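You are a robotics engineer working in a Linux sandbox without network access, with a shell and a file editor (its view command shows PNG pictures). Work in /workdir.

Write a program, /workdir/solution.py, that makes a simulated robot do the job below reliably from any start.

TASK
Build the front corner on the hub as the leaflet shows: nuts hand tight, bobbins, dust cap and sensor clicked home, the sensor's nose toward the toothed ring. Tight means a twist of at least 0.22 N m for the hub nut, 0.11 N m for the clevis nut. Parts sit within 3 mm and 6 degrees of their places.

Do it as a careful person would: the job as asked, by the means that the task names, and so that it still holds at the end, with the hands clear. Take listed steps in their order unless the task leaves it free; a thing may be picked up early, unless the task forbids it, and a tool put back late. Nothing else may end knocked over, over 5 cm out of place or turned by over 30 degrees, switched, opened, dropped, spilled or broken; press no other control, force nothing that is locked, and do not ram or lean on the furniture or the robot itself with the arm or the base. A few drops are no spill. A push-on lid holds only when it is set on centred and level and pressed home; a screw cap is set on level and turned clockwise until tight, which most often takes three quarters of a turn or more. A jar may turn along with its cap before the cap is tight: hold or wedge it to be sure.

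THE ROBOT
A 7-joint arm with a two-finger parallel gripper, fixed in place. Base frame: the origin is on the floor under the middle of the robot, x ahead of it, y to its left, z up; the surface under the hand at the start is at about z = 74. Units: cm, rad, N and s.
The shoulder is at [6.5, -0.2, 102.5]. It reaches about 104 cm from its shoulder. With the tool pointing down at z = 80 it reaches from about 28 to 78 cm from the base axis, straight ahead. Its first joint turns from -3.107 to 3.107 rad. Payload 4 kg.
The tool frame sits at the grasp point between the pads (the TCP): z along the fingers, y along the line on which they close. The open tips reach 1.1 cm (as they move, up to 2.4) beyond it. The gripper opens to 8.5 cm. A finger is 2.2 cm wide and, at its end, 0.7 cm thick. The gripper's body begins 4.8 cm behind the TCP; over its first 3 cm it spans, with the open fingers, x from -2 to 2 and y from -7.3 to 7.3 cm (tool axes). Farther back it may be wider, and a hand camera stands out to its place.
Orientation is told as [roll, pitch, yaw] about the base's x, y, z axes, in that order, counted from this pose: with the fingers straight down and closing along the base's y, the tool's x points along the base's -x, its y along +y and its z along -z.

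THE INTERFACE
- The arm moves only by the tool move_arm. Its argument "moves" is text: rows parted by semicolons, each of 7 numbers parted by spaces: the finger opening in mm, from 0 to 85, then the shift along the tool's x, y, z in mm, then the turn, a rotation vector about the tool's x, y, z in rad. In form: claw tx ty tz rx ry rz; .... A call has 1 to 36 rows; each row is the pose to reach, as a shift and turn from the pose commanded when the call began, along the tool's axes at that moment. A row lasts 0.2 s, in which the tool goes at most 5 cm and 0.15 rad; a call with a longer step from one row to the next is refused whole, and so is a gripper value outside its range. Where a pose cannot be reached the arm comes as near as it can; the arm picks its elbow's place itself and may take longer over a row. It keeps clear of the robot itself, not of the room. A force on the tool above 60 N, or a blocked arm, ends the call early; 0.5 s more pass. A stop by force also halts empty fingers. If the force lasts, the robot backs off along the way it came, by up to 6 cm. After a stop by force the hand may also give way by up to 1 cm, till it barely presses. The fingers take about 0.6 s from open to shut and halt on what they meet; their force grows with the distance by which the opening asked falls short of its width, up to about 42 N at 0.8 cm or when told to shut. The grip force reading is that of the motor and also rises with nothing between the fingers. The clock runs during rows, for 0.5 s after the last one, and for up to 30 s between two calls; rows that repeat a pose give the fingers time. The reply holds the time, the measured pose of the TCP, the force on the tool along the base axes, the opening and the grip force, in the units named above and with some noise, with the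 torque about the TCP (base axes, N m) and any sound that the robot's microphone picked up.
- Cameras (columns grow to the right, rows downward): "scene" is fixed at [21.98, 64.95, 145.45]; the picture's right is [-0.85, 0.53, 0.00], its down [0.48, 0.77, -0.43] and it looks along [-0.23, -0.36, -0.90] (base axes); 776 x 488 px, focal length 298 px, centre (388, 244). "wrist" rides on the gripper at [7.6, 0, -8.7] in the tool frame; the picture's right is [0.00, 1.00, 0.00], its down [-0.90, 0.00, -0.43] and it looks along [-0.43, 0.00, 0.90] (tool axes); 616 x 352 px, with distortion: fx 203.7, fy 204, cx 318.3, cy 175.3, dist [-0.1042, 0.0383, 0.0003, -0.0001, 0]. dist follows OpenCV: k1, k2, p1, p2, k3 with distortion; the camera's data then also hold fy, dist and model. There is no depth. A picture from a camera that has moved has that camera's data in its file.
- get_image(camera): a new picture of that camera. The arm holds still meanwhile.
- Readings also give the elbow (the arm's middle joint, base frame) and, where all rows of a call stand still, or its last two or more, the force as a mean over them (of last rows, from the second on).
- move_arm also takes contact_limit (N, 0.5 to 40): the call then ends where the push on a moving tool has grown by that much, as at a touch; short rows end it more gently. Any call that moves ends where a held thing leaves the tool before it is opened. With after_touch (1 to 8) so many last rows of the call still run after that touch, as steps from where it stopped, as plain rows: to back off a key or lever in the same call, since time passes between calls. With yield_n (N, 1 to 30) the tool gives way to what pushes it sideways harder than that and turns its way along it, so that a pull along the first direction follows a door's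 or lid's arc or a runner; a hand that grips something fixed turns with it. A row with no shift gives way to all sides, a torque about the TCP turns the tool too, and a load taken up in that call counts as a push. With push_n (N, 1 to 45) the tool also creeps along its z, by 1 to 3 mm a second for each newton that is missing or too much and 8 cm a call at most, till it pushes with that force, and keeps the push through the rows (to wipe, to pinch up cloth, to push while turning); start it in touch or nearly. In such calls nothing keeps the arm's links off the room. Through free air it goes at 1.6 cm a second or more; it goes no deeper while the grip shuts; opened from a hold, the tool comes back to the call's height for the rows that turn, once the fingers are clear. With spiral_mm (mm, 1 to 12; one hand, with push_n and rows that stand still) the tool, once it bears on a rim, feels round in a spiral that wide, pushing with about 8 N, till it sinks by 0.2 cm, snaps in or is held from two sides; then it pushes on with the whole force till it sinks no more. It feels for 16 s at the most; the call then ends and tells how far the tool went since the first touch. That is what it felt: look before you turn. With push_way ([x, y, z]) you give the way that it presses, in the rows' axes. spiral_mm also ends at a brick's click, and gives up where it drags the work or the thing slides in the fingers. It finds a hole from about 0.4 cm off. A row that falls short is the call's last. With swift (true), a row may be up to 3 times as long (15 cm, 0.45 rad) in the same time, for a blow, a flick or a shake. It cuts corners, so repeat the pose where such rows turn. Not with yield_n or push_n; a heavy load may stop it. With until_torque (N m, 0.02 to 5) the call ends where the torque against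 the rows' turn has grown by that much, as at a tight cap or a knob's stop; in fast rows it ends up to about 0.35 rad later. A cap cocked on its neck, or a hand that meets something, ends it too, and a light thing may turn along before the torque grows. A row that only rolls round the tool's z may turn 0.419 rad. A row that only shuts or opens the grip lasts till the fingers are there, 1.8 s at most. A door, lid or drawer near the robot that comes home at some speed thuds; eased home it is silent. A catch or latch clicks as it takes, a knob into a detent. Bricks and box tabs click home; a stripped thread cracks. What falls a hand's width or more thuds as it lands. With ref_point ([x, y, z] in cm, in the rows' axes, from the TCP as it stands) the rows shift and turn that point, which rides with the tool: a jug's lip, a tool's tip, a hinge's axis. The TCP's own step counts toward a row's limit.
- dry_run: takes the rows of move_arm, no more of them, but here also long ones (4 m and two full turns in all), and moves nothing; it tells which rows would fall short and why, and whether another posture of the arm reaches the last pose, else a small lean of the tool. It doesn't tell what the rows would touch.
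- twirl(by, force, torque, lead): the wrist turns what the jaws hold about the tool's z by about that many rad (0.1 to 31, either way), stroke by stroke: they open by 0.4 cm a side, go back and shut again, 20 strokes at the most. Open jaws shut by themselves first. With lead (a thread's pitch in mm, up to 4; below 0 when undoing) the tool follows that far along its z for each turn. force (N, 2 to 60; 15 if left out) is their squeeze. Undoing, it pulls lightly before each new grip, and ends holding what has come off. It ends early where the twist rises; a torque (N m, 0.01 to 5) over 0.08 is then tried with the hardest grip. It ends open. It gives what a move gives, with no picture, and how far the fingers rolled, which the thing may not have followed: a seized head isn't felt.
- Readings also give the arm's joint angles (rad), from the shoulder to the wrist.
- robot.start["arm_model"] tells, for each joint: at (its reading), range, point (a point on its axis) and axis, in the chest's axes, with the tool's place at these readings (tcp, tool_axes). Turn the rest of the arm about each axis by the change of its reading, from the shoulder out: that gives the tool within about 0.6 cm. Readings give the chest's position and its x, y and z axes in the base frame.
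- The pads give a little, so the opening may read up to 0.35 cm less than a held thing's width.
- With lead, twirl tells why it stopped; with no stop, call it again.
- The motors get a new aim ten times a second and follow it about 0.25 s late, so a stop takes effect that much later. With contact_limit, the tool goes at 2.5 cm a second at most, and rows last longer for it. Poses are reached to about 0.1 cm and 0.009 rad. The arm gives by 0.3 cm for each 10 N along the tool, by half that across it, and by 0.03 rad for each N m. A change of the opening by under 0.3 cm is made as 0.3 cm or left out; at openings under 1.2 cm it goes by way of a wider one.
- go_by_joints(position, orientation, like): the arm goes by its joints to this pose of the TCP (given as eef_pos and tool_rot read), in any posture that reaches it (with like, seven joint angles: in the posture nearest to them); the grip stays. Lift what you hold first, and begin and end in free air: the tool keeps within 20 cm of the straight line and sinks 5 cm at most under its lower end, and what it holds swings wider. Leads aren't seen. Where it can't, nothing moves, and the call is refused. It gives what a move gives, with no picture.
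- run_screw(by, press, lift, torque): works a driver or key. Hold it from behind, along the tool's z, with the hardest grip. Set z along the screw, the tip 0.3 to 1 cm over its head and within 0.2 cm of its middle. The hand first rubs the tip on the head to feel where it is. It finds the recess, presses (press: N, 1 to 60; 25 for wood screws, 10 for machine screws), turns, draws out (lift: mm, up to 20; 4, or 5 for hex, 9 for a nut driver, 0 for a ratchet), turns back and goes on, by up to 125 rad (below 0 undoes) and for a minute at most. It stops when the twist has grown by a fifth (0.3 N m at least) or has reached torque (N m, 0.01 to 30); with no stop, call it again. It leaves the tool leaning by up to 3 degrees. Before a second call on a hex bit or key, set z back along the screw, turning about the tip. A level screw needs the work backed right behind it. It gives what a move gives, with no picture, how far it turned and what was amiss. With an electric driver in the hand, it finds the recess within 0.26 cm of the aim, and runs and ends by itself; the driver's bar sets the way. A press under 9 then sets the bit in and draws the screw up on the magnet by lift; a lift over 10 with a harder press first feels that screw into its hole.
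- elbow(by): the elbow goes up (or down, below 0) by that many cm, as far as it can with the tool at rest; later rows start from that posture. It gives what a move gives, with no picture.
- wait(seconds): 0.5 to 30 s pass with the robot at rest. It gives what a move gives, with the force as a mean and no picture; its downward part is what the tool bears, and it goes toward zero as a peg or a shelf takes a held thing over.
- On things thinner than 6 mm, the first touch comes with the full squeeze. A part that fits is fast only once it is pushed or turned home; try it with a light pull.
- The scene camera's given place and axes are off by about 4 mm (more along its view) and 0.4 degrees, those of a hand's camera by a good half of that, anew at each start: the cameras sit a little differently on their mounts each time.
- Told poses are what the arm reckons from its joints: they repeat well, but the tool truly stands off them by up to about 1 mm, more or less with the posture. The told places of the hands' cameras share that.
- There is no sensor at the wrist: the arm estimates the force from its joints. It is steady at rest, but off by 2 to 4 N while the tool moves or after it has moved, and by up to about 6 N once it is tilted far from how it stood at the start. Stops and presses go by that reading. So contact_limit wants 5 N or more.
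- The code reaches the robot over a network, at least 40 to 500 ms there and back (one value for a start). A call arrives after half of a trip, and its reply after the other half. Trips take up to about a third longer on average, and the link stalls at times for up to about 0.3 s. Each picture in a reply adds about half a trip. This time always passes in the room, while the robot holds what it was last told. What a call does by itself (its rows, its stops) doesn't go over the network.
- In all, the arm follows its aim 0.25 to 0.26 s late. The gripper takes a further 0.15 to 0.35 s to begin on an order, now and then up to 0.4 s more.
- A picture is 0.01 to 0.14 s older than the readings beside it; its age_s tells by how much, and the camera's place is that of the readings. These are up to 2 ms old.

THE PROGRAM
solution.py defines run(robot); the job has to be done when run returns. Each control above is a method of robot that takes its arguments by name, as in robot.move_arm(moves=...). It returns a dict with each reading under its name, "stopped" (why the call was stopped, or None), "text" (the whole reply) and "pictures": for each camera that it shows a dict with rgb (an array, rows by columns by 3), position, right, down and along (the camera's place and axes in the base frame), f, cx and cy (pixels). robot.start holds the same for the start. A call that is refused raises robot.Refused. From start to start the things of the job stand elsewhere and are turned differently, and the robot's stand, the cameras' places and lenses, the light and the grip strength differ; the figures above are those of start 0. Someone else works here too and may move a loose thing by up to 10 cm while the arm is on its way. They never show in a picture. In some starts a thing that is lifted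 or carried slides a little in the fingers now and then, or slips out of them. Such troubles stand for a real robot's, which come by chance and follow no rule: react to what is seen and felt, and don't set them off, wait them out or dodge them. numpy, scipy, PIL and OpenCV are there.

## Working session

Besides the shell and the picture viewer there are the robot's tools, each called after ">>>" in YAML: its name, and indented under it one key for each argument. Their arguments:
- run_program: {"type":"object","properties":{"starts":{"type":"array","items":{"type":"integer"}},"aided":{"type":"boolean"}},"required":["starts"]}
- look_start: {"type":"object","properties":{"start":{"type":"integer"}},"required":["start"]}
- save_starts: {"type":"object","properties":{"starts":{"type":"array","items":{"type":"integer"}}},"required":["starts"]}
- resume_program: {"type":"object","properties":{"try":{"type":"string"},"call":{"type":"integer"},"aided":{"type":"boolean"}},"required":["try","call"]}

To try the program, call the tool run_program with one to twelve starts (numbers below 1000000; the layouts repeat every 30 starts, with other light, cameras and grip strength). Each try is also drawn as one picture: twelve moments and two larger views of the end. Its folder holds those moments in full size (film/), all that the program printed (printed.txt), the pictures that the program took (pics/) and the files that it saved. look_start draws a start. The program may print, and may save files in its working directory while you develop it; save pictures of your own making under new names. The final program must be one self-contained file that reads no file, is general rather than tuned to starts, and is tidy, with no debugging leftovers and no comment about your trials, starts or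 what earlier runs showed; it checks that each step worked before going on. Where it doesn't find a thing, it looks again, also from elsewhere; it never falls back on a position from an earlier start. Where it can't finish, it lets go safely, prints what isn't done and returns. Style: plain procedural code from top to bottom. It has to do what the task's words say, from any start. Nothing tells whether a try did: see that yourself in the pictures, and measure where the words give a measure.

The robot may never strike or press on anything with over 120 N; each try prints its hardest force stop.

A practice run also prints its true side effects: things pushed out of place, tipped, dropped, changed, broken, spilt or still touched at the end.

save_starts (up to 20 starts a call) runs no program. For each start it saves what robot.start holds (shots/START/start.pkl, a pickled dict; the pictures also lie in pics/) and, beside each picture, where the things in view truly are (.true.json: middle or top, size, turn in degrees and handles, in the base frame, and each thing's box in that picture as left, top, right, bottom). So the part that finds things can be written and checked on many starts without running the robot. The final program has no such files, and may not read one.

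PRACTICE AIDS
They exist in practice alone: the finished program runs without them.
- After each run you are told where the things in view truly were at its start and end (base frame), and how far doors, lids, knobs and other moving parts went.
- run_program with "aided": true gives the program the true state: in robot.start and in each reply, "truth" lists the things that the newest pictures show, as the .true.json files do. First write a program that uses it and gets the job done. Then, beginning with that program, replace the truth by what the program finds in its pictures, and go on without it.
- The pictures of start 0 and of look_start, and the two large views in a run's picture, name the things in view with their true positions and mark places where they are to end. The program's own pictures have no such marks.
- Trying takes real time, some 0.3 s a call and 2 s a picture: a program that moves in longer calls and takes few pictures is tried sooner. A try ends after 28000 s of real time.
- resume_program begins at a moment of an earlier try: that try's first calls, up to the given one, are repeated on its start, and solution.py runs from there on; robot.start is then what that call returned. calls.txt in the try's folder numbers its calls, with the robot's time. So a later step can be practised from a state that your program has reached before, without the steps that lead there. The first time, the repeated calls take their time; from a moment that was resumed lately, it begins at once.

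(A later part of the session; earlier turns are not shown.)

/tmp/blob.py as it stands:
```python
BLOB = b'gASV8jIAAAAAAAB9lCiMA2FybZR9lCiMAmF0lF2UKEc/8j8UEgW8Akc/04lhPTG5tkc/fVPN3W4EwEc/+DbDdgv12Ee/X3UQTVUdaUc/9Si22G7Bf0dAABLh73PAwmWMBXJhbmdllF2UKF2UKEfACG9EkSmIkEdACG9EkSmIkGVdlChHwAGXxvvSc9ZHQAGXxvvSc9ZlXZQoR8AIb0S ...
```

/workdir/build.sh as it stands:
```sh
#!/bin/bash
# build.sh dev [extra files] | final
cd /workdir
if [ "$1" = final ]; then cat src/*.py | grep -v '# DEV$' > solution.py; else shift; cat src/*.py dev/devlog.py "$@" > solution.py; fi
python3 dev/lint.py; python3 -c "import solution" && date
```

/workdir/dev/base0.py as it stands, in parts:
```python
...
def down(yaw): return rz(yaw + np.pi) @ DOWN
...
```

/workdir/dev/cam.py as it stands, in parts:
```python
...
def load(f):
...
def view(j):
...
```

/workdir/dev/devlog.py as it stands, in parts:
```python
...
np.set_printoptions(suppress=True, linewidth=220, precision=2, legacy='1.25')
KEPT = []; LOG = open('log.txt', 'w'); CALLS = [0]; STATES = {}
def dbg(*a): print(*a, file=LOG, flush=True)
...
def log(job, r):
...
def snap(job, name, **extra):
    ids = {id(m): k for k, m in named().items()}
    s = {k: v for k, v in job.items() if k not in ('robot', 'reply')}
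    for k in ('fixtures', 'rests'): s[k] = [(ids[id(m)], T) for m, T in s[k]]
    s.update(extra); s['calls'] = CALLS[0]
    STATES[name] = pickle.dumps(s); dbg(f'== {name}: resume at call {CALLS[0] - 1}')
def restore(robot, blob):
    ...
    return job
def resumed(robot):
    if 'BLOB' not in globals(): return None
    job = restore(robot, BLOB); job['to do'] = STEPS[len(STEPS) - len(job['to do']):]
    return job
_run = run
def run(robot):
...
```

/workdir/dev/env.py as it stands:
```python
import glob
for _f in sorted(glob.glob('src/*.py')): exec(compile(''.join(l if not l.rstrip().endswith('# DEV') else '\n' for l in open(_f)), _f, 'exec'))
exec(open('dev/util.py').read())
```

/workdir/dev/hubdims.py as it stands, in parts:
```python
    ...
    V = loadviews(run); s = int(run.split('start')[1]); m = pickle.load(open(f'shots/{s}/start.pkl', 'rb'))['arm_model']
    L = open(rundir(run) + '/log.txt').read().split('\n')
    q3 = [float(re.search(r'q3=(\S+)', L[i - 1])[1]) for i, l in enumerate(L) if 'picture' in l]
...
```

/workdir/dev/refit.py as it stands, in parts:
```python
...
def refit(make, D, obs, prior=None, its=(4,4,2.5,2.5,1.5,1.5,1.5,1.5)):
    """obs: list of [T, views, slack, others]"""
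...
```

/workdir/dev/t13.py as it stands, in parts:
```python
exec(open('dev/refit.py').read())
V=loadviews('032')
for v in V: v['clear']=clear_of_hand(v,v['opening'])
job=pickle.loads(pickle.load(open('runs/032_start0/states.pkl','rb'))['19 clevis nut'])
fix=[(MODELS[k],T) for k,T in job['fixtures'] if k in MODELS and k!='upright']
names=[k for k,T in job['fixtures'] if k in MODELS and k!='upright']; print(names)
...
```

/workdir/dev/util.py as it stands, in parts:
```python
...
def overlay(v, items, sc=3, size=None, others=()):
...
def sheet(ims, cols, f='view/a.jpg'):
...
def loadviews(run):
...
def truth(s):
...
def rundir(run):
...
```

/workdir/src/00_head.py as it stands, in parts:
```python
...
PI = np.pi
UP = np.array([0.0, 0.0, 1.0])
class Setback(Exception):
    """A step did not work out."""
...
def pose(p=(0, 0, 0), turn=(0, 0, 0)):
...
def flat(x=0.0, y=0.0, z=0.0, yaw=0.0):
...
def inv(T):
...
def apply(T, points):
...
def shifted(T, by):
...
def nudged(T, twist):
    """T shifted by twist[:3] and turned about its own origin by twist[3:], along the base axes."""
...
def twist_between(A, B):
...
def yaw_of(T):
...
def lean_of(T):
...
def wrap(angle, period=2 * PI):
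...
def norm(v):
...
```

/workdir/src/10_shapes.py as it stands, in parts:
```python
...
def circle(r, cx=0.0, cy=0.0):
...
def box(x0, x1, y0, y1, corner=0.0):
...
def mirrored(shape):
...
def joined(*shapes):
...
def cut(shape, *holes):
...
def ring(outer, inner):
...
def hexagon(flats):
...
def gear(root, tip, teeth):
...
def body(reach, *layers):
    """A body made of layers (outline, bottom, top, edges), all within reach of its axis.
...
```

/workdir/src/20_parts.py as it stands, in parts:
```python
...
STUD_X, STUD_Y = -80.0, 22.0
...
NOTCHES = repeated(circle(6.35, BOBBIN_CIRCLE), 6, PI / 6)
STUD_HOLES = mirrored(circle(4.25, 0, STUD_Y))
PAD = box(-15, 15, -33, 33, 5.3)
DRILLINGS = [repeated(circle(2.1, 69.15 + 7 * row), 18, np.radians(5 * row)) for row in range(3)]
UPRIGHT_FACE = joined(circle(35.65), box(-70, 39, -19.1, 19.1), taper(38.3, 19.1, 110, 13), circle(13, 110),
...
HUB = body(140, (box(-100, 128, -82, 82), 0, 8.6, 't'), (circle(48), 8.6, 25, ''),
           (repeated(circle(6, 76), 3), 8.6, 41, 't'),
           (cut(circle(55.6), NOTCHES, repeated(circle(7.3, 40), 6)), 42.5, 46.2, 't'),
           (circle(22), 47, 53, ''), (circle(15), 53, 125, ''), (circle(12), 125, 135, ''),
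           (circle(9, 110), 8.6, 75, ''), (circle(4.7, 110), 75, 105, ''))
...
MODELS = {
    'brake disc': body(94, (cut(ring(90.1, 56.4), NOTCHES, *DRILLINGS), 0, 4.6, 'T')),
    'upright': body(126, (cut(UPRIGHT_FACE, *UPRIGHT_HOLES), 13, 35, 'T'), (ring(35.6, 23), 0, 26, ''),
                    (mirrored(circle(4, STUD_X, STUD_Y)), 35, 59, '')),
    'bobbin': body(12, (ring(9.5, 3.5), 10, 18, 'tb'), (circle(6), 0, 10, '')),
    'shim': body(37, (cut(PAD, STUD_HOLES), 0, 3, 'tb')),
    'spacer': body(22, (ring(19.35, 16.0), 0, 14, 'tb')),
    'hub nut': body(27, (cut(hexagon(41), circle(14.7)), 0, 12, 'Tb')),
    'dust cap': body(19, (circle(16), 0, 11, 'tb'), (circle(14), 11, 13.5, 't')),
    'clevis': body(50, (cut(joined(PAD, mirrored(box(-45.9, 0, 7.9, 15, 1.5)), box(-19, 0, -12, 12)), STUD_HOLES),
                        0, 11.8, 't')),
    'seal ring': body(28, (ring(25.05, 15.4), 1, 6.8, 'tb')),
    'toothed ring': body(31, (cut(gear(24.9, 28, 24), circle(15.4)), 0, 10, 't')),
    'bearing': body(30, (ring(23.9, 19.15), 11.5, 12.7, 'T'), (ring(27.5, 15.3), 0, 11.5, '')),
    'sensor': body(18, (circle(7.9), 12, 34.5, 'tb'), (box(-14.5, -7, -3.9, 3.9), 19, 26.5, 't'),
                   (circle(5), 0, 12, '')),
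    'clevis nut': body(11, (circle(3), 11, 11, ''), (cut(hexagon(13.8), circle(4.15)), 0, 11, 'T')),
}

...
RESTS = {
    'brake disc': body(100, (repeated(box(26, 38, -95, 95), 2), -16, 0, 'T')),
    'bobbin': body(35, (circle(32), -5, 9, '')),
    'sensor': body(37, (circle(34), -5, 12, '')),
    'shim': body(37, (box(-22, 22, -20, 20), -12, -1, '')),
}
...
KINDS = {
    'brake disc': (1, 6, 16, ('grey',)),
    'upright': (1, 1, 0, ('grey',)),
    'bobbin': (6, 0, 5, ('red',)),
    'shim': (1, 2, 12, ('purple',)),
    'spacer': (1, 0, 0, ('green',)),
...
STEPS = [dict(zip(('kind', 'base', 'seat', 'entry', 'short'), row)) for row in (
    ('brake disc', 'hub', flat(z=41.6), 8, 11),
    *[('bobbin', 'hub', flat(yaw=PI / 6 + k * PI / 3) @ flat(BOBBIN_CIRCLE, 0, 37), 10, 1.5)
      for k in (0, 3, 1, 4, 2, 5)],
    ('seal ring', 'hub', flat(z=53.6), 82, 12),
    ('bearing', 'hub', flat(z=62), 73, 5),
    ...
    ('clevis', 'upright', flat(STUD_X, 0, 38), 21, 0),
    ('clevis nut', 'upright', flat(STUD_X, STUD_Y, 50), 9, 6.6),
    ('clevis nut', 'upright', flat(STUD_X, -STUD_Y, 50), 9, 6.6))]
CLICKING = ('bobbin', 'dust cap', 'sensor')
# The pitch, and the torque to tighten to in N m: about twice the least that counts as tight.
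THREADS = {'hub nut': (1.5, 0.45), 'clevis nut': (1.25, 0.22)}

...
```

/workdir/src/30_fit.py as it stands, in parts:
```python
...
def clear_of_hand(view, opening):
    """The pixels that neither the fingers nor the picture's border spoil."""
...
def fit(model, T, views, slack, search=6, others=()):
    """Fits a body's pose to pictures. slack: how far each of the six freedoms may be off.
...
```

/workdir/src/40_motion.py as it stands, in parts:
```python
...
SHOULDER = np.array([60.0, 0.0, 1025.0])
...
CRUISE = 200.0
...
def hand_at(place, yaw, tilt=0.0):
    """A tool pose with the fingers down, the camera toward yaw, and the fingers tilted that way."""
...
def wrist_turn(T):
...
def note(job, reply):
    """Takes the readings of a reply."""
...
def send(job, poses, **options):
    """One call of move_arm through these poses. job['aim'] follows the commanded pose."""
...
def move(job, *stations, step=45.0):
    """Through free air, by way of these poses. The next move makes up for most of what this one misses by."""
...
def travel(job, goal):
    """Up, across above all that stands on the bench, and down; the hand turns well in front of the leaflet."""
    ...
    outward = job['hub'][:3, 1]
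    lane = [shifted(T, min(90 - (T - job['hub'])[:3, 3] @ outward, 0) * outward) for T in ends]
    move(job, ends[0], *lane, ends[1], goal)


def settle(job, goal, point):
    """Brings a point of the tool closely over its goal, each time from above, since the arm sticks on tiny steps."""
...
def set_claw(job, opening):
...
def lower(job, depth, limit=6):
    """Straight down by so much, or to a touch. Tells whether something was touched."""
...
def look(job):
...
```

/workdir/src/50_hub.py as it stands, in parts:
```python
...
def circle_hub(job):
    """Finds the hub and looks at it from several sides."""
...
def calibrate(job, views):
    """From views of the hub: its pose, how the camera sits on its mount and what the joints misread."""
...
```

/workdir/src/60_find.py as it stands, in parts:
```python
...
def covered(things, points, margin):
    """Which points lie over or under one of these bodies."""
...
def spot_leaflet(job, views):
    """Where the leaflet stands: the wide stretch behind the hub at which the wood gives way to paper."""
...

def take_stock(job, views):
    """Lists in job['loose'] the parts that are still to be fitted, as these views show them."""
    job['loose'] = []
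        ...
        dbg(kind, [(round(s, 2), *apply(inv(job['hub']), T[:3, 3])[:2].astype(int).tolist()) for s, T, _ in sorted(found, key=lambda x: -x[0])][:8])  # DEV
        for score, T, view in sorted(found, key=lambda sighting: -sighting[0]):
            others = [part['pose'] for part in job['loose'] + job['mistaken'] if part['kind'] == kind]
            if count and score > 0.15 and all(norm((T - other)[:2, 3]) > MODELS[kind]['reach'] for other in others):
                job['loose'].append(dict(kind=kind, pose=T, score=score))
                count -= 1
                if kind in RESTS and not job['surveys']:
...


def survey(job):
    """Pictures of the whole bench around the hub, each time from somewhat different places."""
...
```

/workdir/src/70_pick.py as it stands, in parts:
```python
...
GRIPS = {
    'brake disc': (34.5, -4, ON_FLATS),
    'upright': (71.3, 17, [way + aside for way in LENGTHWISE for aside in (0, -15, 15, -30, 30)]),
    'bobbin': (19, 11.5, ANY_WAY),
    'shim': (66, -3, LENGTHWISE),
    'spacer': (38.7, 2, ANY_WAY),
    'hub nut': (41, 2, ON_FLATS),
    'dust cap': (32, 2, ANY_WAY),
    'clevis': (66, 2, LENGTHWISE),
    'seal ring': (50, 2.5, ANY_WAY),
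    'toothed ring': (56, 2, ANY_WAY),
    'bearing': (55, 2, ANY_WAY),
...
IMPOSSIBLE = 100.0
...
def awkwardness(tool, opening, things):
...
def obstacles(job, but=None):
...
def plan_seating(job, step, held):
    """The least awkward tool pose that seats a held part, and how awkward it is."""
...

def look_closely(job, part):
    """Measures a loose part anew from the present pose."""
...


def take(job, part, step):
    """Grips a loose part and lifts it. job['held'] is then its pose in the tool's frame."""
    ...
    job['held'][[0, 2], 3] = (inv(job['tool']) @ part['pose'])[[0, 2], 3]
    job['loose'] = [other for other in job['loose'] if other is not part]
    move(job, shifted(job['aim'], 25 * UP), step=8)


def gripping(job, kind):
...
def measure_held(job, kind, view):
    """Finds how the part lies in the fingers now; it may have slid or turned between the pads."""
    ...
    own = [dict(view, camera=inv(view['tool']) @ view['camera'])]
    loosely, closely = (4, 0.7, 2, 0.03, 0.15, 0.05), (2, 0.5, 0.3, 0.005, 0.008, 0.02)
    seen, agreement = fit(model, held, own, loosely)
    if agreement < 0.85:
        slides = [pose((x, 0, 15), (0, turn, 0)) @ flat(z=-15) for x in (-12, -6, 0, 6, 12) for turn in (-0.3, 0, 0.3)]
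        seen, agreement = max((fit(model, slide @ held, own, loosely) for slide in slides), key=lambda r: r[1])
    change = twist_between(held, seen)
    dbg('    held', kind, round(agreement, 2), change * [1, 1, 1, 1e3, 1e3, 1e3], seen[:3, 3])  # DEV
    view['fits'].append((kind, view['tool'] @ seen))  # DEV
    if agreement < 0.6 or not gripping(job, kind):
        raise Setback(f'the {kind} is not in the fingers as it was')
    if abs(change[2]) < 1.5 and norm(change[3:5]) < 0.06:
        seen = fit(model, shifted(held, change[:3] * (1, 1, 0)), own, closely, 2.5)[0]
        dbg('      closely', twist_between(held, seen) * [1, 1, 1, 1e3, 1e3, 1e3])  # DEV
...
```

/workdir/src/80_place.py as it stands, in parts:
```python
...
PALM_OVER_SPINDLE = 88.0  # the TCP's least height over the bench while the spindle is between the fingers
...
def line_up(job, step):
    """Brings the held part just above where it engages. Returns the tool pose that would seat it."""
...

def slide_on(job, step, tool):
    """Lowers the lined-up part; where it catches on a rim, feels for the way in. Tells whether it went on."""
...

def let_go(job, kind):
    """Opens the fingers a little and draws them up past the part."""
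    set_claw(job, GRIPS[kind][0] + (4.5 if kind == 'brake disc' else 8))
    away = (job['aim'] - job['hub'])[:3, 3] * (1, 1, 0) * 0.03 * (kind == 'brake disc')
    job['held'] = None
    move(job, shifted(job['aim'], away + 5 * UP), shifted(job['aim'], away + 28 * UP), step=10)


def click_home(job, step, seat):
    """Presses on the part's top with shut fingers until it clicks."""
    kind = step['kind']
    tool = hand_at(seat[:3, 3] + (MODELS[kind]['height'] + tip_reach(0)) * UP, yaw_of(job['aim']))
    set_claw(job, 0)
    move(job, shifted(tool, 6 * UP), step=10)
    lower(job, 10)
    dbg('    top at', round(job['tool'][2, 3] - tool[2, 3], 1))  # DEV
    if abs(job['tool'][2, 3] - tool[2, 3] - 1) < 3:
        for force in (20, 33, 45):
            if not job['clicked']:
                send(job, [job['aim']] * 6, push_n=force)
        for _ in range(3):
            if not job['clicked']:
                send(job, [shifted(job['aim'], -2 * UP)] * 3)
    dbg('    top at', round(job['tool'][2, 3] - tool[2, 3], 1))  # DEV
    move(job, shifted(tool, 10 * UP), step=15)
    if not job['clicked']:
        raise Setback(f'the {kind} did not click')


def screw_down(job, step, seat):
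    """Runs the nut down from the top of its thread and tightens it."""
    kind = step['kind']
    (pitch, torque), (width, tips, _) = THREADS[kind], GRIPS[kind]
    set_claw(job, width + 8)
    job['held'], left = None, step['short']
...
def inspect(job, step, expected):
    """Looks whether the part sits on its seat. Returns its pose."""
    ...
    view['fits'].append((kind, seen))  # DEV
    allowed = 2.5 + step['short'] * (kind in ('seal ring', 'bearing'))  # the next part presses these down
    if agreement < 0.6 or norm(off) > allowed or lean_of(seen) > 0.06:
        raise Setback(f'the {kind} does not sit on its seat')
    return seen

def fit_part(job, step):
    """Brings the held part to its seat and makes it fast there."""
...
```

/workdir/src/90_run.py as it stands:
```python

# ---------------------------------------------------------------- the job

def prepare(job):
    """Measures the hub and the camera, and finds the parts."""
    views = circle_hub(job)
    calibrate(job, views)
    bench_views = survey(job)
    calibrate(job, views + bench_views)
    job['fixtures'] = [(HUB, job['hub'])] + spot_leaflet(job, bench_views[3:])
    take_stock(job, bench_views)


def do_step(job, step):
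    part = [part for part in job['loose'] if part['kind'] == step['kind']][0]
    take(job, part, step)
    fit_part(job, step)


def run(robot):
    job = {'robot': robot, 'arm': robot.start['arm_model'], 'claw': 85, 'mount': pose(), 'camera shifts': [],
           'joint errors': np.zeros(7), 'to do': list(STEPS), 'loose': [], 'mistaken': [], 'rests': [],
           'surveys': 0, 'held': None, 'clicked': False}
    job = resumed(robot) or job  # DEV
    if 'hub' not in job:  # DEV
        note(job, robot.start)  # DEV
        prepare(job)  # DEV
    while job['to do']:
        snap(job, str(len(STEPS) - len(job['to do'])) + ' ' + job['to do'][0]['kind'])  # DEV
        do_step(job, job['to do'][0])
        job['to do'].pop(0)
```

```bash
cd /workdir && cat > dev/t14.py <<'E'
exec(open('dev/refit.py').read())
OBS={}
for run,last in (('031',None),('032',None)):
    V=loadviews(run); L=open(rundir(run)+'/log.txt').read().split('\n')
    S={k:pickle.loads(b) for k,b in pickle.load(open(rundir(run)+'/states.pkl','rb')).items()}
    held=None
    for n,l in enumerate(L):
        if l.startswith('== '): job=S[l[3:].split(':')[0]]; step=STEPS[int(l.split()[1])]; kind=step['kind']; held=None; fix=[(MODELS.get(k,HUB),T) for k,T in job['fixtures'] if k!='leaflet']
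        m=re.search(r'picture (\d+) (\w+)',l)
        if not m or not V[int(m[1])]['fits']: continue
        v=V[int(m[1])]; v['clear']=clear_of_hand(v,v['opening']); T=v['fits'][0][1]
        if m[2]=='look_closely':
            T=flat(*T[:2,3],job['bench']+KINDS[kind][2],yaw_of(T)); OBS.setdefault(kind,[]).append([T,[v],[1,1,.2,0,0,.1],[]]); v['what']='bench'
            if kind=='sensor': print('sensor yaw',np.degrees(yaw_of(T)),[np.degrees(yaw_of(t)) for k,t in truth(0) if k=='sensor'])
        if m[2]=='line_up' and kind!='seal ring':
            if held is None:
                ch=np.array([float(x) for x in re.search(r'\[(.*?)\]',L[n+1])[1].split()])/[1,1,1,1e3,1e3,1e3]
                held=nudged(inv(v['tool'])@T,-ch)
            OBS[kind].append([held,[dict(v,camera=inv(v['tool'])@v['camera'],what='hand')],[.3,.2,.2,.003,.004,.1],[]])
        if m[2]=='inspect':
            z=(job[step['base']]@step['seat'])[2,3]
            OBS[kind].append([flat(*T[:2,3],z,yaw_of(T)),[v],[1,1,.5,0,0,.1],fix]); v['what']='seat'
DEF={
'bobbin':(dict(r=9.5,ri=3.5,h=18,b=10),lambda d:(12,(ring(d['r'],d['ri']),d['b'],d['h'],'tb'),(circle(6),0,10,''))),
'shim':(dict(x=15,y=33,c=5.3,r=4.25,h=3,b=0),lambda d:(37,(cut(box(-d['x'],d['x'],-d['y'],d['y'],d['c']),mirrored(circle(d['r'],0,22))),d['b'],d['h'],'tb'))),
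'spacer':(dict(ro=19.35,ri=16,h=14,b=0),lambda d:(22,(ring(d['ro'],d['ri']),d['b'],d['h'],'tb'))),
'hub nut':(dict(f=41,ri=14.7,h=12,b=0,c=23.3),lambda d:(27,(cut(hexagon(d['f']),circle(d['ri']),ring(40,d['c'])),d['b'],d['h'],'Tb'))),
'dust cap':(dict(r=16,h=11,b=0,r2=14,h2=13.5),lambda d:(19,(circle(d['r']),d['b'],d['h'],'tb'),(circle(d['r2']),11,d['h2'],'t'))),
'toothed ring':(dict(rr=24.9,ro=28,ri=15.4,h=10),lambda d:(31,(cut(gear(d['rr'],d['ro'],24),circle(d['ri'])),0,d['h'],'t'))),
'bearing':(dict(a=23.9,b=19.15,h=12.7),lambda d:(30,(ring(d['a'],d['b']),11.5,d['h'],'T'),(ring(27.5,15.3),0,11.5,''))),
'sensor':(dict(r=7.9,h=34.5,b=12,nx=-14.5,ny=3.9,nz=26.5),lambda d:(18,(circle(d['r']),d['b'],d['h'],'tb'),(box(d['nx'],-7,-d['ny'],d['ny']),19,d['nz'],'t'),(circle(5),0,12,''))),
'clevis nut':(dict(f=13.8,ri=4.15,h=11,c=7.7),lambda d:(11,(cut(hexagon(d['f']),circle(d['ri']),ring(20,d['c'])),0,d['h'],'T'))),
'clevis':(dict(x=15,y=33,c=5.3,r=4.25,h=11.8,f=-45.9,a=7.9,b=15,w=-19),lambda d:(50,(cut(joined(box(-d['x'],d['x'],-d['y'],d['y'],d['c']),mirrored(box(d['f'],0,d['a'],d['b'],1.5)),box(d['w'],0,-12,12)),mirrored(circle(d['r'],0,22))),0,d['h'],'t'))),
'seal ring':(dict(ro=25.05,ri=15.4,b=1,h=6.8),lambda d:(28,(ring(d['ro'],d['ri']),d['b'],d['h'],'tb'))),
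'upright':(dict(sr=3.8,sh=59),lambda d:(126,MODELS['upright']['layers'][0],(mirrored(circle(d['sr'],-80,22)),35,d['sh'],'T'))),
}
ims=[]
for k in sys.argv[1:] or DEF:
    print('--',k); o=OBS[k][:12]; m=refit(DEF[k][1],DEF[k][0],o,its=(2.5,2.5,1.5,1.5,1.5,1.5))
    seen=set()
    for x in o:
        w=x[1][0]['what']
        if w not in seen: seen.add(w); print('  ',w,twist_between(x[4],x[0])*[1,1,1,1e3,1e3,1e3]); ims.append(overlay(x[1][0],[(m,x[0])],None,(300,260),x[3]))
sheet(ims,6)
E
python3 dev/t14.py
```

```text
sensor yaw -75.318746001207 []
-- bobbin
r=9.09(0.04) ri=4.12(0.05) h=18.40(0.18) b=9.10(0.22)
[0.98 0.94 0.98 0.96 0.95 0.94 0.99 0.95 0.93 0.98 1.   0.95]
   bench [-0.02  0.24 -0.02 -0.    0.    0.  ]
   hand [ 0.07 -0.14  0.06 -0.31  0.01  0.  ]
   seat [-0.17 -0.1   0.05 -0.   -0.    0.  ]
-- shim
x=14.79(0.08) y=32.82(0.08) c=4.68(0.22) r=4.55(0.06) h=3.29(0.19) b=0.22(0.21)
[0.98 0.92 0.96 0.96 0.96 0.89]
   bench [ 0.01 -0.01 -0.19  0.   -0.   -2.34]
   hand [ 0.43 -0.09 -0.05 -0.02 -2.17 -0.03]
   seat [-0.35  0.3  -0.4  -0.   -0.    1.52]
-- spacer
ro=19.20(0.05) ri=15.93(0.05) h=14.15(0.24) b=0.28(0.27)
[0.97 0.96 0.92 0.93 0.83]
   bench [ 0.19  0.3   0.18 -0.    0.    0.  ]
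   hand [-0.14 -0.09  0.1  -0.92  2.86  1.23]
   seat [-0.08  0.09  0.05 -0.   -0.    0.  ]
-- hub nut
f=40.73(0.10) ri=14.93(0.04) h=12.06(0.27) b=0.37(0.31) c=23.06(0.09)
[0.97 0.99 0.95 0.91]
   bench [ 0.44 -0.06 -0.32 -0.   -0.   -0.24]
   hand [ 0.12 -0.06 -0.13 -2.79 -0.07 -2.7 ]
   seat [ 0.2   0.33  0.42 -0.   -0.   -2.21]
-- dust cap
r=15.85(0.06) h=11.51(0.25) b=-0.49(0.31) r2=15.67(0.14) h2=11.78(0.29)
[0.87 0.98 1.   1.   0.97]
   bench [ 0.32  0.28 -0.15 -0.   -0.   -0.  ]
   hand [ 0.09 -0.05 -0.06 -0.35  0.23  0.04]
   seat [ 0.01  0.15 -0.2  -0.   -0.   -0.  ]
-- toothed ring
rr=24.93(0.08) ro=28.13(0.08) ri=15.30(0.05) h=9.64(0.25)
[0.96 0.95 0.93 0.93 0.78]
   bench [ 0.01  0.01  0.    0.   -0.    0.1 ]
   hand [ 0.05 -0.07 -0.02 -0.4   0.94  0.85]
   seat [-0.14 -0.17 -0.3   0.   -0.   -1.6 ]
-- bearing
a=23.86(0.04) b=18.97(0.03) h=13.38(0.18)
[0.98 0.98 0.97 1.   0.97 0.99 0.98 0.98 1.  ]
   bench [ 0.37  0.61 -0.33  0.   -0.    0.  ]
   hand [ 0.32 -0.09 -0.16  0.13 -2.24  0.19]
   seat [ 0.2   0.21 -0.14  0.    0.   -0.  ]
-- sensor
r=7.86(0.07) h=34.27(0.30) b=11.98(0.41) nx=-14.50(1.00) ny=3.81(0.11) nz=26.98(0.94)
[0.98 0.95 1.   0.95]
   bench [ 0.01 -0.05  0.01  0.   -0.    0.55]
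   hand [   0.01   -0.09    0.     -0.41   -0.04 -176.96]
   seat [ 0.08  0.09 -0.01 -0.    0.    4.07]
-- clevis nut
f=13.48(0.06) ri=4.37(0.03) h=10.96(0.22) c=7.40(0.07)
[1.   0.99 1.   0.96 1.   0.95 0.95 0.91]
   bench [  0.09  -0.03  -0.02   0.    -0.   -51.48]
   hand [  0.02  -0.1    0.05  -0.19   0.96 -12.39]
   seat [ -0.     0.11   0.29  -0.     0.   -13.71]
-- clevis
x=15.03(0.19) y=33.04(0.10) c=5.22(0.32) r=4.21(0.12) h=11.41(0.32) f=-45.86(0.28) a=7.90(0.06) b=14.93(0.05) w=-19.11(0.20)
[0.98 0.96 0.96 0.98]
   bench [-0.02 -0.08  0.06 -0.   -0.   -0.18]
   hand [ 0.02 -0.15  0.04 -0.26 -0.26 -3.47]
   seat [-0.01  0.01 -0.19 -0.   -0.    1.52]
-- seal ring
ro=25.05(0.09) ri=15.27(0.07) b=0.91(0.61) h=6.25(0.58)
[1.   0.95 1.   1.  ]
   bench [-0.04  0.21 -0.07  0.    0.    0.  ]
   seat [-0.11 -0.29  1.04 -0.    0.   -0.  ]
-- upright
sr=3.55(0.03) sh=59.24(0.08)
[0.99 0.95 0.95 0.95 0.22 0.28 1.  ]
   bench [ 0.01  0.02 -0.27 -0.   -0.    0.26]
   hand [ 0.03  0.09  0.13 -1.93 -2.11 -5.67]
   seat [-0.03  0.02 -0.38 -0.   -0.   -0.25]
```

View /workdir/view/a.jpg

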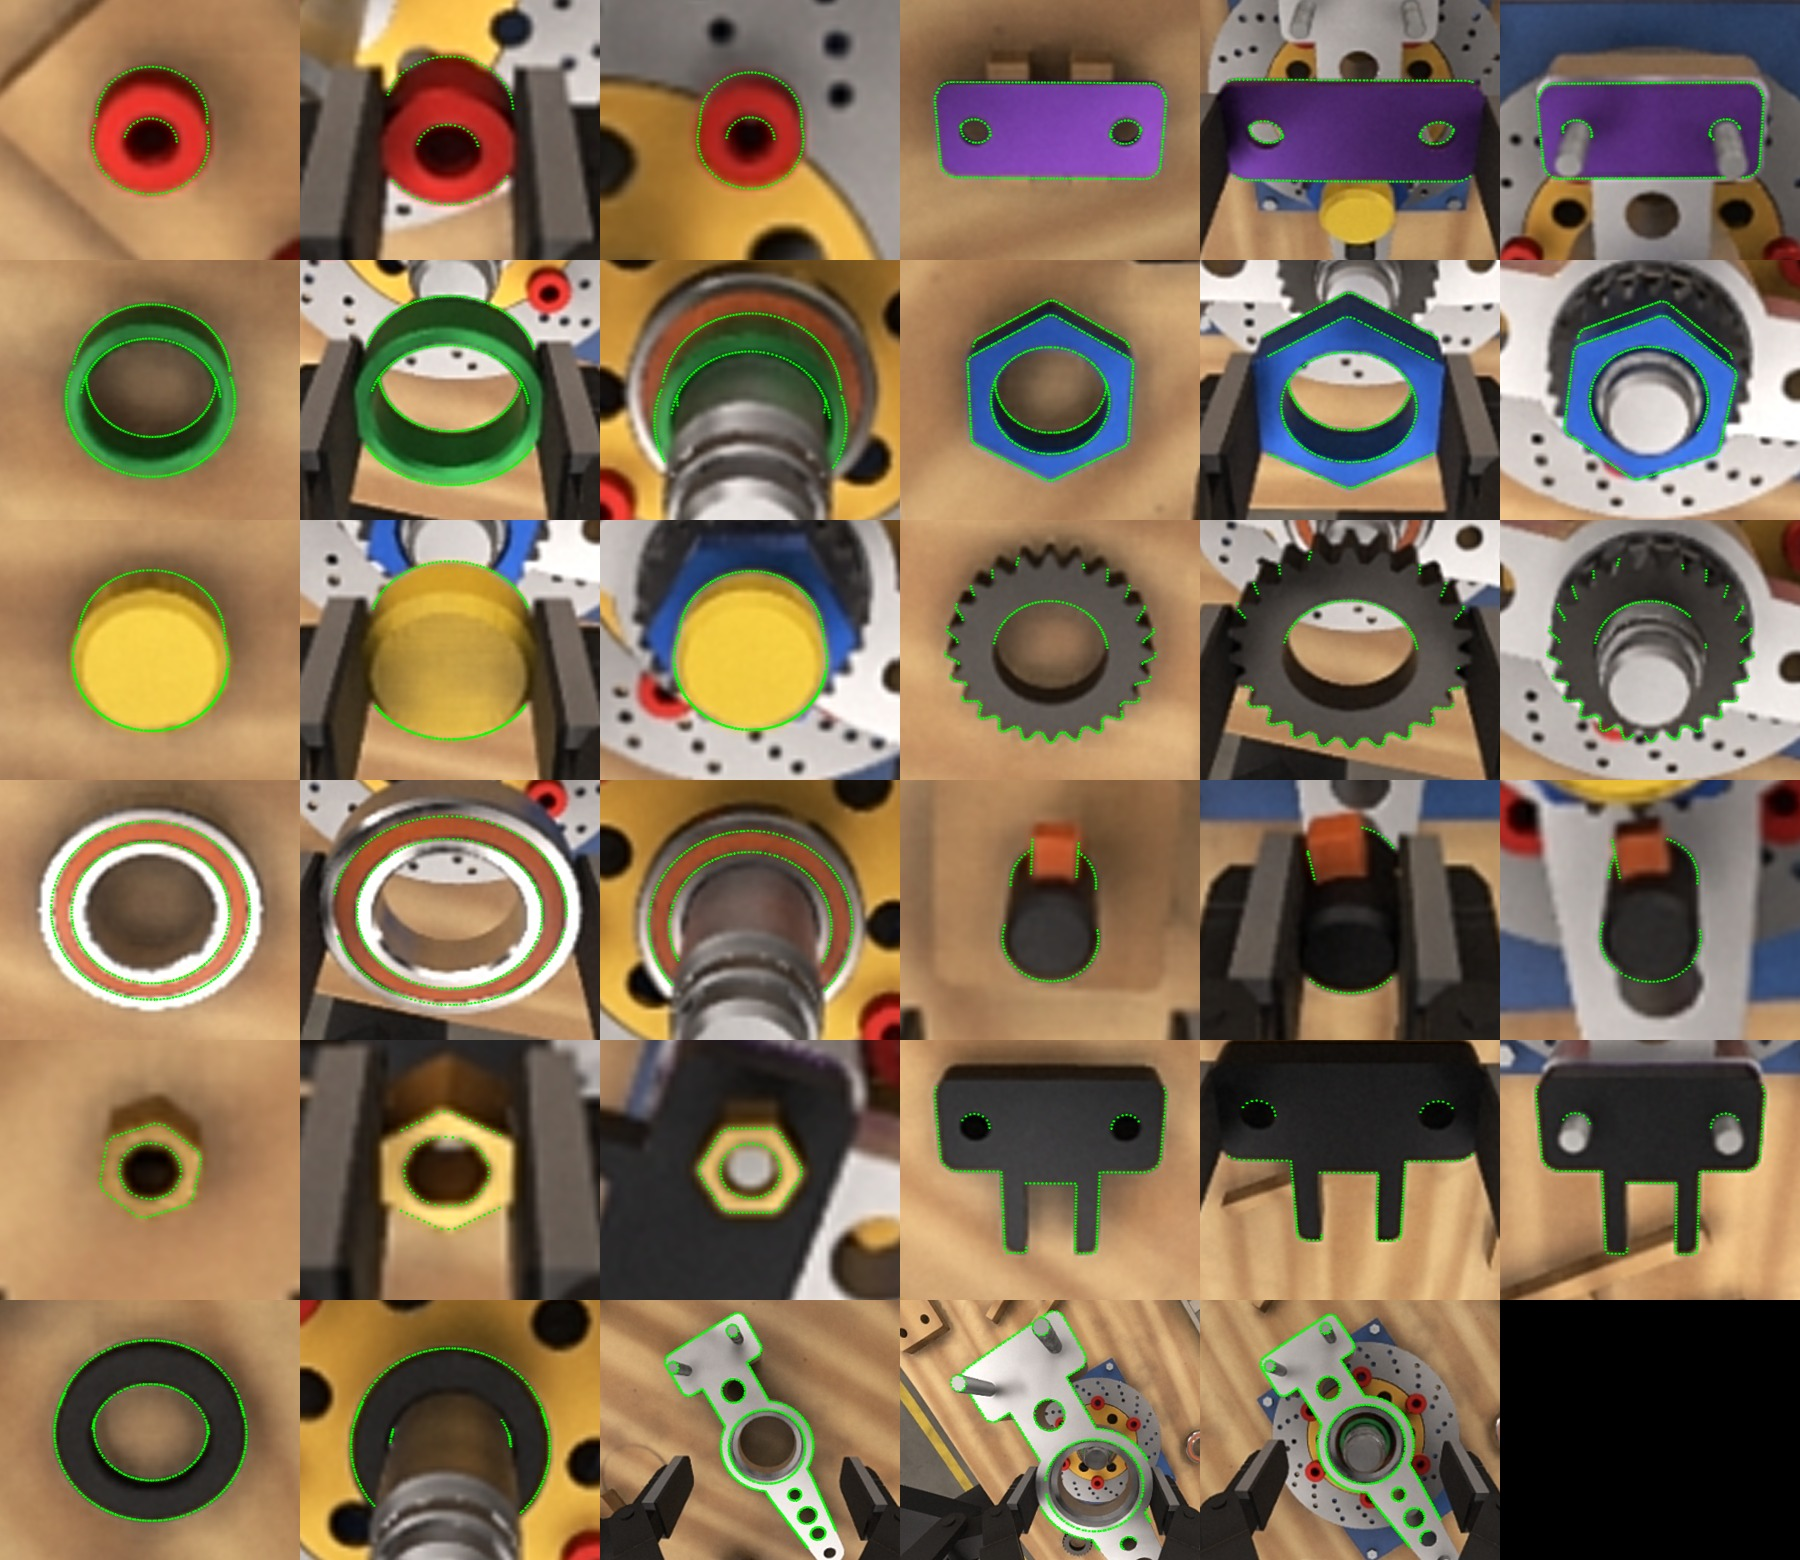

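```bash
cd /workdir && python3 - <<'E'
def sub(f,*pairs):
    s=open(f).read()
    for a,b in zip(pairs[::2],pairs[1::2]):
        assert s.count(a)==1,(f,a,s.count(a)); s=s.replace(a,b)
    open(f,'w').write(s)
open('dev/sub.py','w').write('''def sub(f,*pairs):
    s=open(f).read()
    for a,b in zip(pairs[::2],pairs[1::2]):
        assert s.count(a)==1,(f,a,s.count(a)); s=s.replace(a,b)
    open(f,'w').write(s)
''')
sub('src/20_parts.py',
"(mirrored(circle(4, STUD_X, STUD_Y)), 35, 59, '')","(mirrored(circle(3.6, STUD_X, STUD_Y)), 35, 59.2, 'T')",
"body(12, (ring(9.5, 3.5), 10, 18, 'tb'), (circle(6), 0, 10, ''))","body(12, (ring(9.1, 4.1), 9.1, 18.4, 'tb'), (circle(6), 0, 9.1, ''))",
"body(37, (cut(PAD, STUD_HOLES), 0, 3, 'tb'))","body(37, (cut(box(-14.8, 14.8, -32.8, 32.8, 4.7), STUD_HOLES), 0.2, 3.3, 'tb'))",
"STUD_HOLES = mirrored(circle(4.25, 0, STUD_Y))\nPAD = box(-15, 15, -33, 33, 5.3)\n","STUD_HOLES = mirrored(circle(4.4, 0, STUD_Y))\nCLEVIS_FACE = joined(box(-15, 15, -33, 33, 5.3), mirrored(box(-45.9, 0, 7.9, 15, 1.5)), box(-19, 0, -12, 12))\n",
"""body(50, (cut(joined(PAD, mirrored(box(-45.9, 0, 7.9, 15, 1.5)), box(-19, 0, -12, 12)), STUD_HOLES),
                        0, 11.8, 't')),""","body(50, (cut(CLEVIS_FACE, STUD_HOLES), 0, 11.5, 't')),",
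"(ring(19.35, 16.0), 0, 14, 'tb')","(ring(19.2, 15.95), 0.25, 14.1, 'tb')",
"(cut(hexagon(41), circle(14.7)), 0, 12, 'Tb')","(cut(hexagon(40.75), circle(14.9), ring(40, 23.1)), 0.3, 12, 'Tb')",
"(circle(16), 0, 11, 'tb'), (circle(14), 11, 13.5, 't')","(circle(15.85), -0.4, 11.5, 'tb'), (circle(13), 11.5, 13, '')",
"circle(15.4)), 0, 10, 't')","circle(15.35)), 0, 9.8, 't')",
"(ring(23.9, 19.15), 11.5, 12.7, 'T')","(ring(23.9, 19), 11.5, 13.1, 'T')",
"""(circle(7.9), 12, 34.5, 'tb'), (box(-14.5, -7, -3.9, 3.9), 19, 26.5, 't'),
                   (circle(5), 0, 12, '')),""","""(circle(7.9), 12, 34.3, 'tb'), (box(-14.5, -7, -3.9, 3.9), 19, 26.5, 'Tb'),
                   (circle(5), 0, 36, '')),""",
"(cut(hexagon(13.8), circle(4.15)), 0, 11, 'T')),","\n                       (cut(hexagon(13.5), circle(4.35), ring(20, 7.4)), 0, 11, 'T')),",
"(circle(3), 11, 11, ''), \n","(circle(3), 11, 11, ''),\n",
"STUD_Y, 50), 9, 6.6),\n","STUD_Y, 50), 9, 6.2),\n","STUD_Y, 50), 9, 6.6))]","STUD_Y, 50), 9, 6.2))]",
"'clevis nut': (1.25, 0.22)","'clevis nut': (1.0, 0.22)")
sub('dev/t14.py',"nz=26.5),lambda d:(18,(circle(d['r']),d['b'],d['h'],'tb'),(box(d['nx'],-7,-d['ny'],d['ny']),19,d['nz'],'t')","nz=26.5,nb=19),lambda d:(18,(circle(d['r']),d['b'],d['h'],'tb'),(box(d['nx'],-7,-d['ny'],d['ny']),d['nb'],d['nz'],'Tb')")
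E
python3 dev/t14.py sensor; python3 - <<'E'
import json,glob
for f in glob.glob('/workdir/shots/0/pics/*.true.json'):
    print([(t['name'],t['yaw']) for t in json.load(open(f))['things']])
E
```

```text
sensor yaw -75.318746001207 []
-- sensor
r=7.87(0.07) h=34.29(0.28) b=12.04(0.43) nx=-14.46(0.21) ny=3.95(0.07) nz=25.98(0.44) nb=19.60(0.48)
[0.98 0.52 0.61 0.96]
   bench [-0.02  0.04  0.03  0.   -0.   -5.97]
   hand [  0.01  -0.08   0.02  -0.19   0.04 -24.24]
   seat [ 0.23 -0.04 -0.15 -0.    0.    0.94]
[('floating brake disc', -20.0), ('seal ring', -176.0), ('wheel bearing', -55.0), ('bearing spacer', 105.0), ('front upright', -79.0), ('wheel bearing', -110.0), ('toothed speed ring', -76.0), ('camber shim', 21.0), ('ball joint clevis', 87.0), ('drive bobbin', -47.0), ('drive bobbin', -47.0), ('drive bobbin', -47.0), ('drive bobbin', -47.0), ('drive bobbin', -47.0), ('drive bobbin', -47.0), ('hub nut', -36.0)]
[('floating brake disc', -20.0), ('seal ring', -176.0), ('wheel bearing', -55.0), ('bearing spacer', 105.0), ('front upright', -79.0), ('wheel bearing', -110.0), ('toothed speed ring', -76.0), ('camber shim', 21.0), ('ball joint clevis', 87.0), ('drive bobbin', -47.0), ('drive bobbin', -47.0), ('drive bobbin', -47.0), ('drive bobbin', -47.0), ('drive bobbin', -47.0), ('drive bobbin', -47.0), ('hub nut', -36.0)]
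```

View /workdir/view/a.jpg

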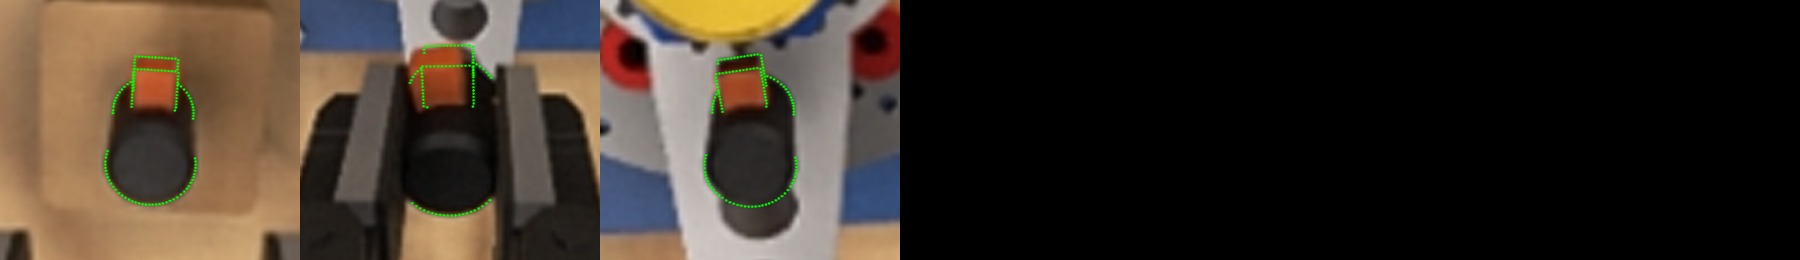

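```bash
cd /workdir && python3 - <<'E'
exec(open('dev/sub.py').read())
sub('src/20_parts.py',"19, 26.5, 'Tb')","19.6, 26, 'Tb')")
sub('src/40_motion.py',"min(90 - (T","min(60 - (T")
sub('src/60_find.py',
"""        for score, T, view in sorted(found, key=lambda sighting: -sighting[0]):
            others = [part['pose'] for part in job['loose'] + job['mistaken'] if part['kind'] == kind]
            if count and score > 0.15 and all(norm((T - other)[:2, 3]) > MODELS[kind]['reach'] for other in others):
                job['loose'].append(dict(kind=kind, pose=T, score=score))
""","""        for score, T, view in sorted(found, key=lambda seen: (listed(job['mistaken'], kind, seen[1]), -seen[0])):
            if count and score > 0.15 and not listed(job['loose'], kind, T):
                job['loose'].append(dict(kind=kind, pose=T))
""",
"def take_stock(job, views):\n    \"\"\"Lists in job['loose'] the parts that are still to be fitted, as these views show them.\"\"\"",
'''def listed(parts, kind, T):
    """How often a part of this kind stands in a list at this place."""
    return sum(part['kind'] == kind and norm((part['pose'] - T)[:2, 3]) < MODELS[kind]['reach'] for part in parts)


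def take_stock(job, views):
    """Lists in job['loose'] the parts that are still to be fitted, as these views show them."""''')
sub('src/70_pick.py',
"""    loosely, closely = (4, 0.7, 2, 0.03, 0.15, 0.05), (2, 0.5, 0.3, 0.005, 0.008, 0.02)
""","""    loosely, closely = (4, 0.5, 2, 0.02, 0.15, 0.2), (2, 0.4, 0.3, 0.005, 0.008, 0.1)
""",
"""        seen, agreement = max((fit(model, slide @ held, own, loosely) for slide in slides), key=lambda r: r[1])
""","""        guesses = [slide @ held for slide in slides] + [held @ flat(yaw=turn) for turn in (-0.2, 0.2)]
        seen, agreement = max((fit(model, guess, own, loosely) for guess in guesses), key=lambda result: result[1])
""",
"shifted(held, change[:3] * (1, 1, 0)), own","nudged(held, change * (1, 1, 0, 0, 0, 1)), own",
"    view['fits'].append((kind, view['tool'] @ seen))  # DEV\n","    view['fits'].append((kind, view['tool'] @ seen)); view['held'] = held  # DEV\n",
"    job['loose'] = [other for other in job['loose'] if other is not part]\n","    job['loose'], job['taken'] = [other for other in job['loose'] if other is not part], part\n")
s=open('src/70_pick.py').read().rstrip('\n')+'''


def let_go(job, kind):
    """Opens the fingers a little and draws them up past the part."""
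    set_claw(job, GRIPS[kind][0] + (4.5 if kind == 'brake disc' else 8))
    away = (job['aim'] - job['aim'] @ job['held'])[:3, 3] * (1, 1, 0) * 0.03 * (kind == 'brake disc')
    job['held'] = None
    move(job, shifted(job['aim'], away + 5 * UP), shifted(job['aim'], away + 28 * UP), step=10)


def free_place(job, kind):
    """A pose on the bare bench, well within the arm's reach, at which the held part can be laid down."""
    things, grip = obstacles(job), inv(job['held'])
    places = [job['hub'] @ flat(along, outward, 0, yaw) for along in range(-400, 560, 30)
              for outward in range(-180, 121, 30) for yaw in np.arange(0, 2 * PI, PI / 8)]
    for T in sorted(places, key=lambda T: abs(norm(T[:2, 3] - SHOULDER[:2]) - 500) / 50 + wrist_turn(T @ grip) ** 2):
        rim = apply(T, MODELS[kind]['points'])
        if (apply(inv(job['hub']), rim)[:, 1].min() > -205 and not covered(things, rim, 20).any()
                and awkwardness(T @ grip, 85, things) < 8):
            return T
    return job['taken']['pose']


def lay_down(job, kind):
    """Puts the held part back on its rest, or else on the bench, to be taken anew."""
    place = job['taken']['pose'] if kind in RESTS else free_place(job, kind)
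    travel(job, shifted(place @ inv(job['held']), 45 * UP))
    job['held'] = measure_held(job, kind, look(job))
    settle(job, shifted(place @ inv(job['held']), 16 * UP), job['held'])
    lower(job, 20)
    let_go(job, kind)
    job['loose'].insert(0, dict(kind=kind, pose=place))
'''
open('src/70_pick.py','w').write(s+'\n')
s=open('src/80_place.py').read()
a=s.index('def slide_on'); b=s.index('def click_home')
s=s[:a]+'''def slide_on(job, step, tool, feeling):
    """Lowers the lined-up part, if need be feeling for the way in. Tells whether it went on."""
    floor = job['bench'] + PALM_OVER_SPINDLE * (step['kind'] != 'bobbin')
    enough = max(tool[2, 3] + step['short'], floor)
    for limit in (6, 10):
        if job['tool'][2, 3] > enough + 1.5:
            lower(job, job['aim'][2, 3] - max(enough - 4, floor), limit)
            dbg('    left', round(job['tool'][2, 3] - enough, 1))  # DEV
    if feeling and job['tool'][2, 3] > enough + 1.5:
        send(job, [job['aim']] * 4, push_n=8, spiral_mm=3)
        dbg('    left', round(job['tool'][2, 3] - enough, 1))  # DEV
        send(job, [job['tool']] * 2)
        if job['tool'][2, 3] > enough + 1.5:
            return slide_on(job, step, tool, False)
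    return job['tool'][2, 3] < enough + 1.5


def put_on(job, step):
    """Brings the held part onto its seat, or as far as it goes without a push or a turn. Returns the seat."""
    kind = step['kind']
    cost, tool = plan_seating(job, step, job['held'])
    if cost >= IMPOSSIBLE:
        raise Setback(f'the {kind} has to be taken another way')
    travel(job, shifted(tool, max(job['bench'] + CRUISE - tool[2, 3], step['entry'] + 25) * UP))
    job['clicked'] = False
    for attempt in range(4):
        tool, held = line_up(job, step)
        if kind == 'brake disc' or slide_on(job, step, tool, attempt > 1):
            return tool @ held
        move(job, shifted(job['tool'], (tool - job['tool'])[2, 3] * UP + (step['entry'] + 15) * UP), step=8)
    raise Setback(f'the {kind} does not go on')


'''+s[b:s.index('def fit_part')]
s=s.replace("""    if agreement < 0.6 or norm(off) > allowed or lean_of(seen) > 0.06:
""","""    turned = abs(wrap(yaw_of(inv(seat) @ seen))) * (kind == 'sensor')
    if agreement < 0.6 or norm(off) > allowed or max(lean_of(seen), turned) > 0.08:
        if agreement > 0.6 and norm(off) < allowed + 1.5: dbg('DOUBT'); return seen  # DEV
""")
open('src/80_place.py','w').write(s.rstrip('\n')+'\n\n')
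open('src/90_run.py','w').write('''
# ---------------------------------------------------------------- the job

def prepare(job):
    """Measures the hub and the camera, and finds the parts."""
    views = circle_hub(job)
    calibrate(job, views)
    bench_views = survey(job)
    calibrate(job, views + bench_views)
    job['fixtures'] = [(HUB, job['hub'])] + spot_leaflet(job, bench_views[3:])
    take_stock(job, bench_views)


def find_part(job, kind):
    if not any(part['kind'] == kind for part in job['loose']):
        take_stock(job, survey(job))
    for part in job['loose']:
        if part['kind'] == kind:
            return part
    raise Setback(f'no {kind} is to be seen')


def fit_part(job, step):
    kind = step['kind']
    take(job, find_part(job, kind), step)
    seat = put_on(job, step)
    if kind in THREADS:
        screw_down(job, step, seat)
    else:
        let_go(job, kind)
    if kind in CLICKING:
        click_home(job, step, seat)
    seen = inspect(job, step, seat)
    job['fixtures'].append((MODELS[kind], seen))
    if kind == 'upright':
        job['upright'] = flat(*seen[:2, 3], seat[2, 3], yaw_of(seen))


def regroup(job, kind):
    """After a setback: lays down a part that is still in the hand, or else forgets where the parts lay."""
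    if job['held'] is not None and gripping(job, kind):
        lay_down(job, kind)
    else:
        job['held'], job['loose'] = None, []
        set_claw(job, job['opening'] + 8)
        move(job, shifted(job['tool'], 30 * UP), step=10)
        job['claw'] = 85


def do_step(job, step):
    for attempt in range(4):
        try:
            if attempt:
                regroup(job, step['kind'])
            return fit_part(job, step)
        except (Setback, job['robot'].Refused) as trouble:
            print(f'Setback: {trouble}.')
            dbg('SETBACK', trouble); look(job)  # DEV
    raise Setback(f"the {step['kind']} could not be fitted")


def park(job):
    """Takes the open hand up and clear of the work."""
    job['claw'] = 85
    travel(job, hand_at(apply(job['hub'], (0, -90, 260)), yaw_of(job['hub']) + PI / 2))


def run(robot):
    job = {'robot': robot, 'arm': robot.start['arm_model'], 'claw': 85, 'mount': pose(), 'camera shifts': [],
           'joint errors': np.zeros(7), 'to do': list(STEPS), 'loose': [], 'mistaken': [], 'rests': [],
           'surveys': 0, 'held': None, 'clicked': False}
    try:
        note(job, robot.start)
        prepare(job)
        while job['to do']:
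            if snap(job, str(len(STEPS) - len(job['to do'])) + ' ' + job['to do'][0]['kind']): break  # DEV
            do_step(job, job['to do'][0])
            job['to do'].pop(0)
        park(job)
    except (Setback, robot.Refused) as trouble:
        print(f'Stopped: {trouble}.')
    print('Not fitted: ' + ', '.join(step['kind'] for step in job['to do']) if job['to do'] else 'All parts are fitted.')
''')
s=open('dev/devlog.py').read()
s=s.replace("dbg(f'== {name}: resume at call {CALLS[0] - 1}')","dbg(f'== {name}: resume at call {CALLS[0] - 1} real {time.time() - T0:.0f}')\n    return int(name.split()[0]) >= globals().get('STOP', 99)")
s=s.replace("KEPT = [];","T0 = time.time(); KEPT = [];")
a=s.index('def resumed'); b=s.index('_run = run')
s=s[:a]+'''_prepare = prepare
def prepare(job):
    if 'BLOB' not in globals(): return _prepare(job)
    job.update(restore(job['robot'], BLOB)); job['to do'] = STEPS[len(STEPS) - len(job['to do']):]
'''+s[b:]
open('dev/devlog.py','w').write(s)
E
cat > R <<'E'
#!/bin/bash
# R run : one line per step for each try of that run
python3 - "$@" <<'P'
import sys,glob,re
for d in sorted(glob.glob(f'runs/{sys.argv[1]}*')):
    print('#####',d); out=[]; t=''
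    for l in open(d+'/log.txt'):
        l=l.rstrip()
        if m:=re.match(r'  #(\d+) t=(\d+)',l): t=m[1]
        nums=lambda s:[float(x) for x in re.search(r'\[(.*?)\]',s)[1].split()]
        if l.startswith('== '): out.append('\n'+l[3:].split(':')[0]+':')
        elif m:=re.match(r'    close .*?\[\((\d\.\d+)',l): out.append('c'+m[1]) if float(m[1])<.6 else 0
        elif l.startswith('    held'):
            c=nums(l); a=float(re.search(r' (\d\.\d+) \[',l)[1])
            out.append(f'H{a}[{c[0]:.1f} {c[2]:.1f} {c[4]:.0f} {c[5]:.0f}]' if a<.85 or max(map(abs,c[:3]))>1.2 or max(map(abs,c[3:]))>50 else 'h')
        elif l.startswith('    left'): out.append('L'+l.split()[1])
        elif l.startswith('    top at'): out.append('T'+l.split()[2])
        elif l.startswith('RES'):
            c=nums(l); a=re.search(r' (\d\.\d+) \[',l)[1]; m=re.search(r'lean (\S+) yaw (\S+)',l)
            out.append(f'={a}({c[0]:.1f} {c[1]:.1f} {c[2]:.1f})'+(f' lean{m[1]}' if float(m[1])>.025 else '')+(f' yaw{m[2]}' if 'sensor' in l or 'disc' in l else ''))
        elif l.startswith(('SETBACK','DOUBT','NOTE')): out.append(f'#{t} '+l)
        elif 'heard' in l: out.append(re.search(r'heard: ([^|]*)',l)[1].strip())
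        if 'stopped' in l and 'touch' not in l and 'torque asked' not in l: out.append(f'#{t} <'+l[l.index('stopped'):][:70]+'>')
    print(' '.join(out).strip()); print(t,[l for l in open(d+'/log.txt') if l.startswith('== ')][-1].split('call')[1].strip())
P
E
echo "STOP = 18" > /tmp/stop.py; bash build.sh dev /tmp/stop.py
```

```text
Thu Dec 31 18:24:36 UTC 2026
```

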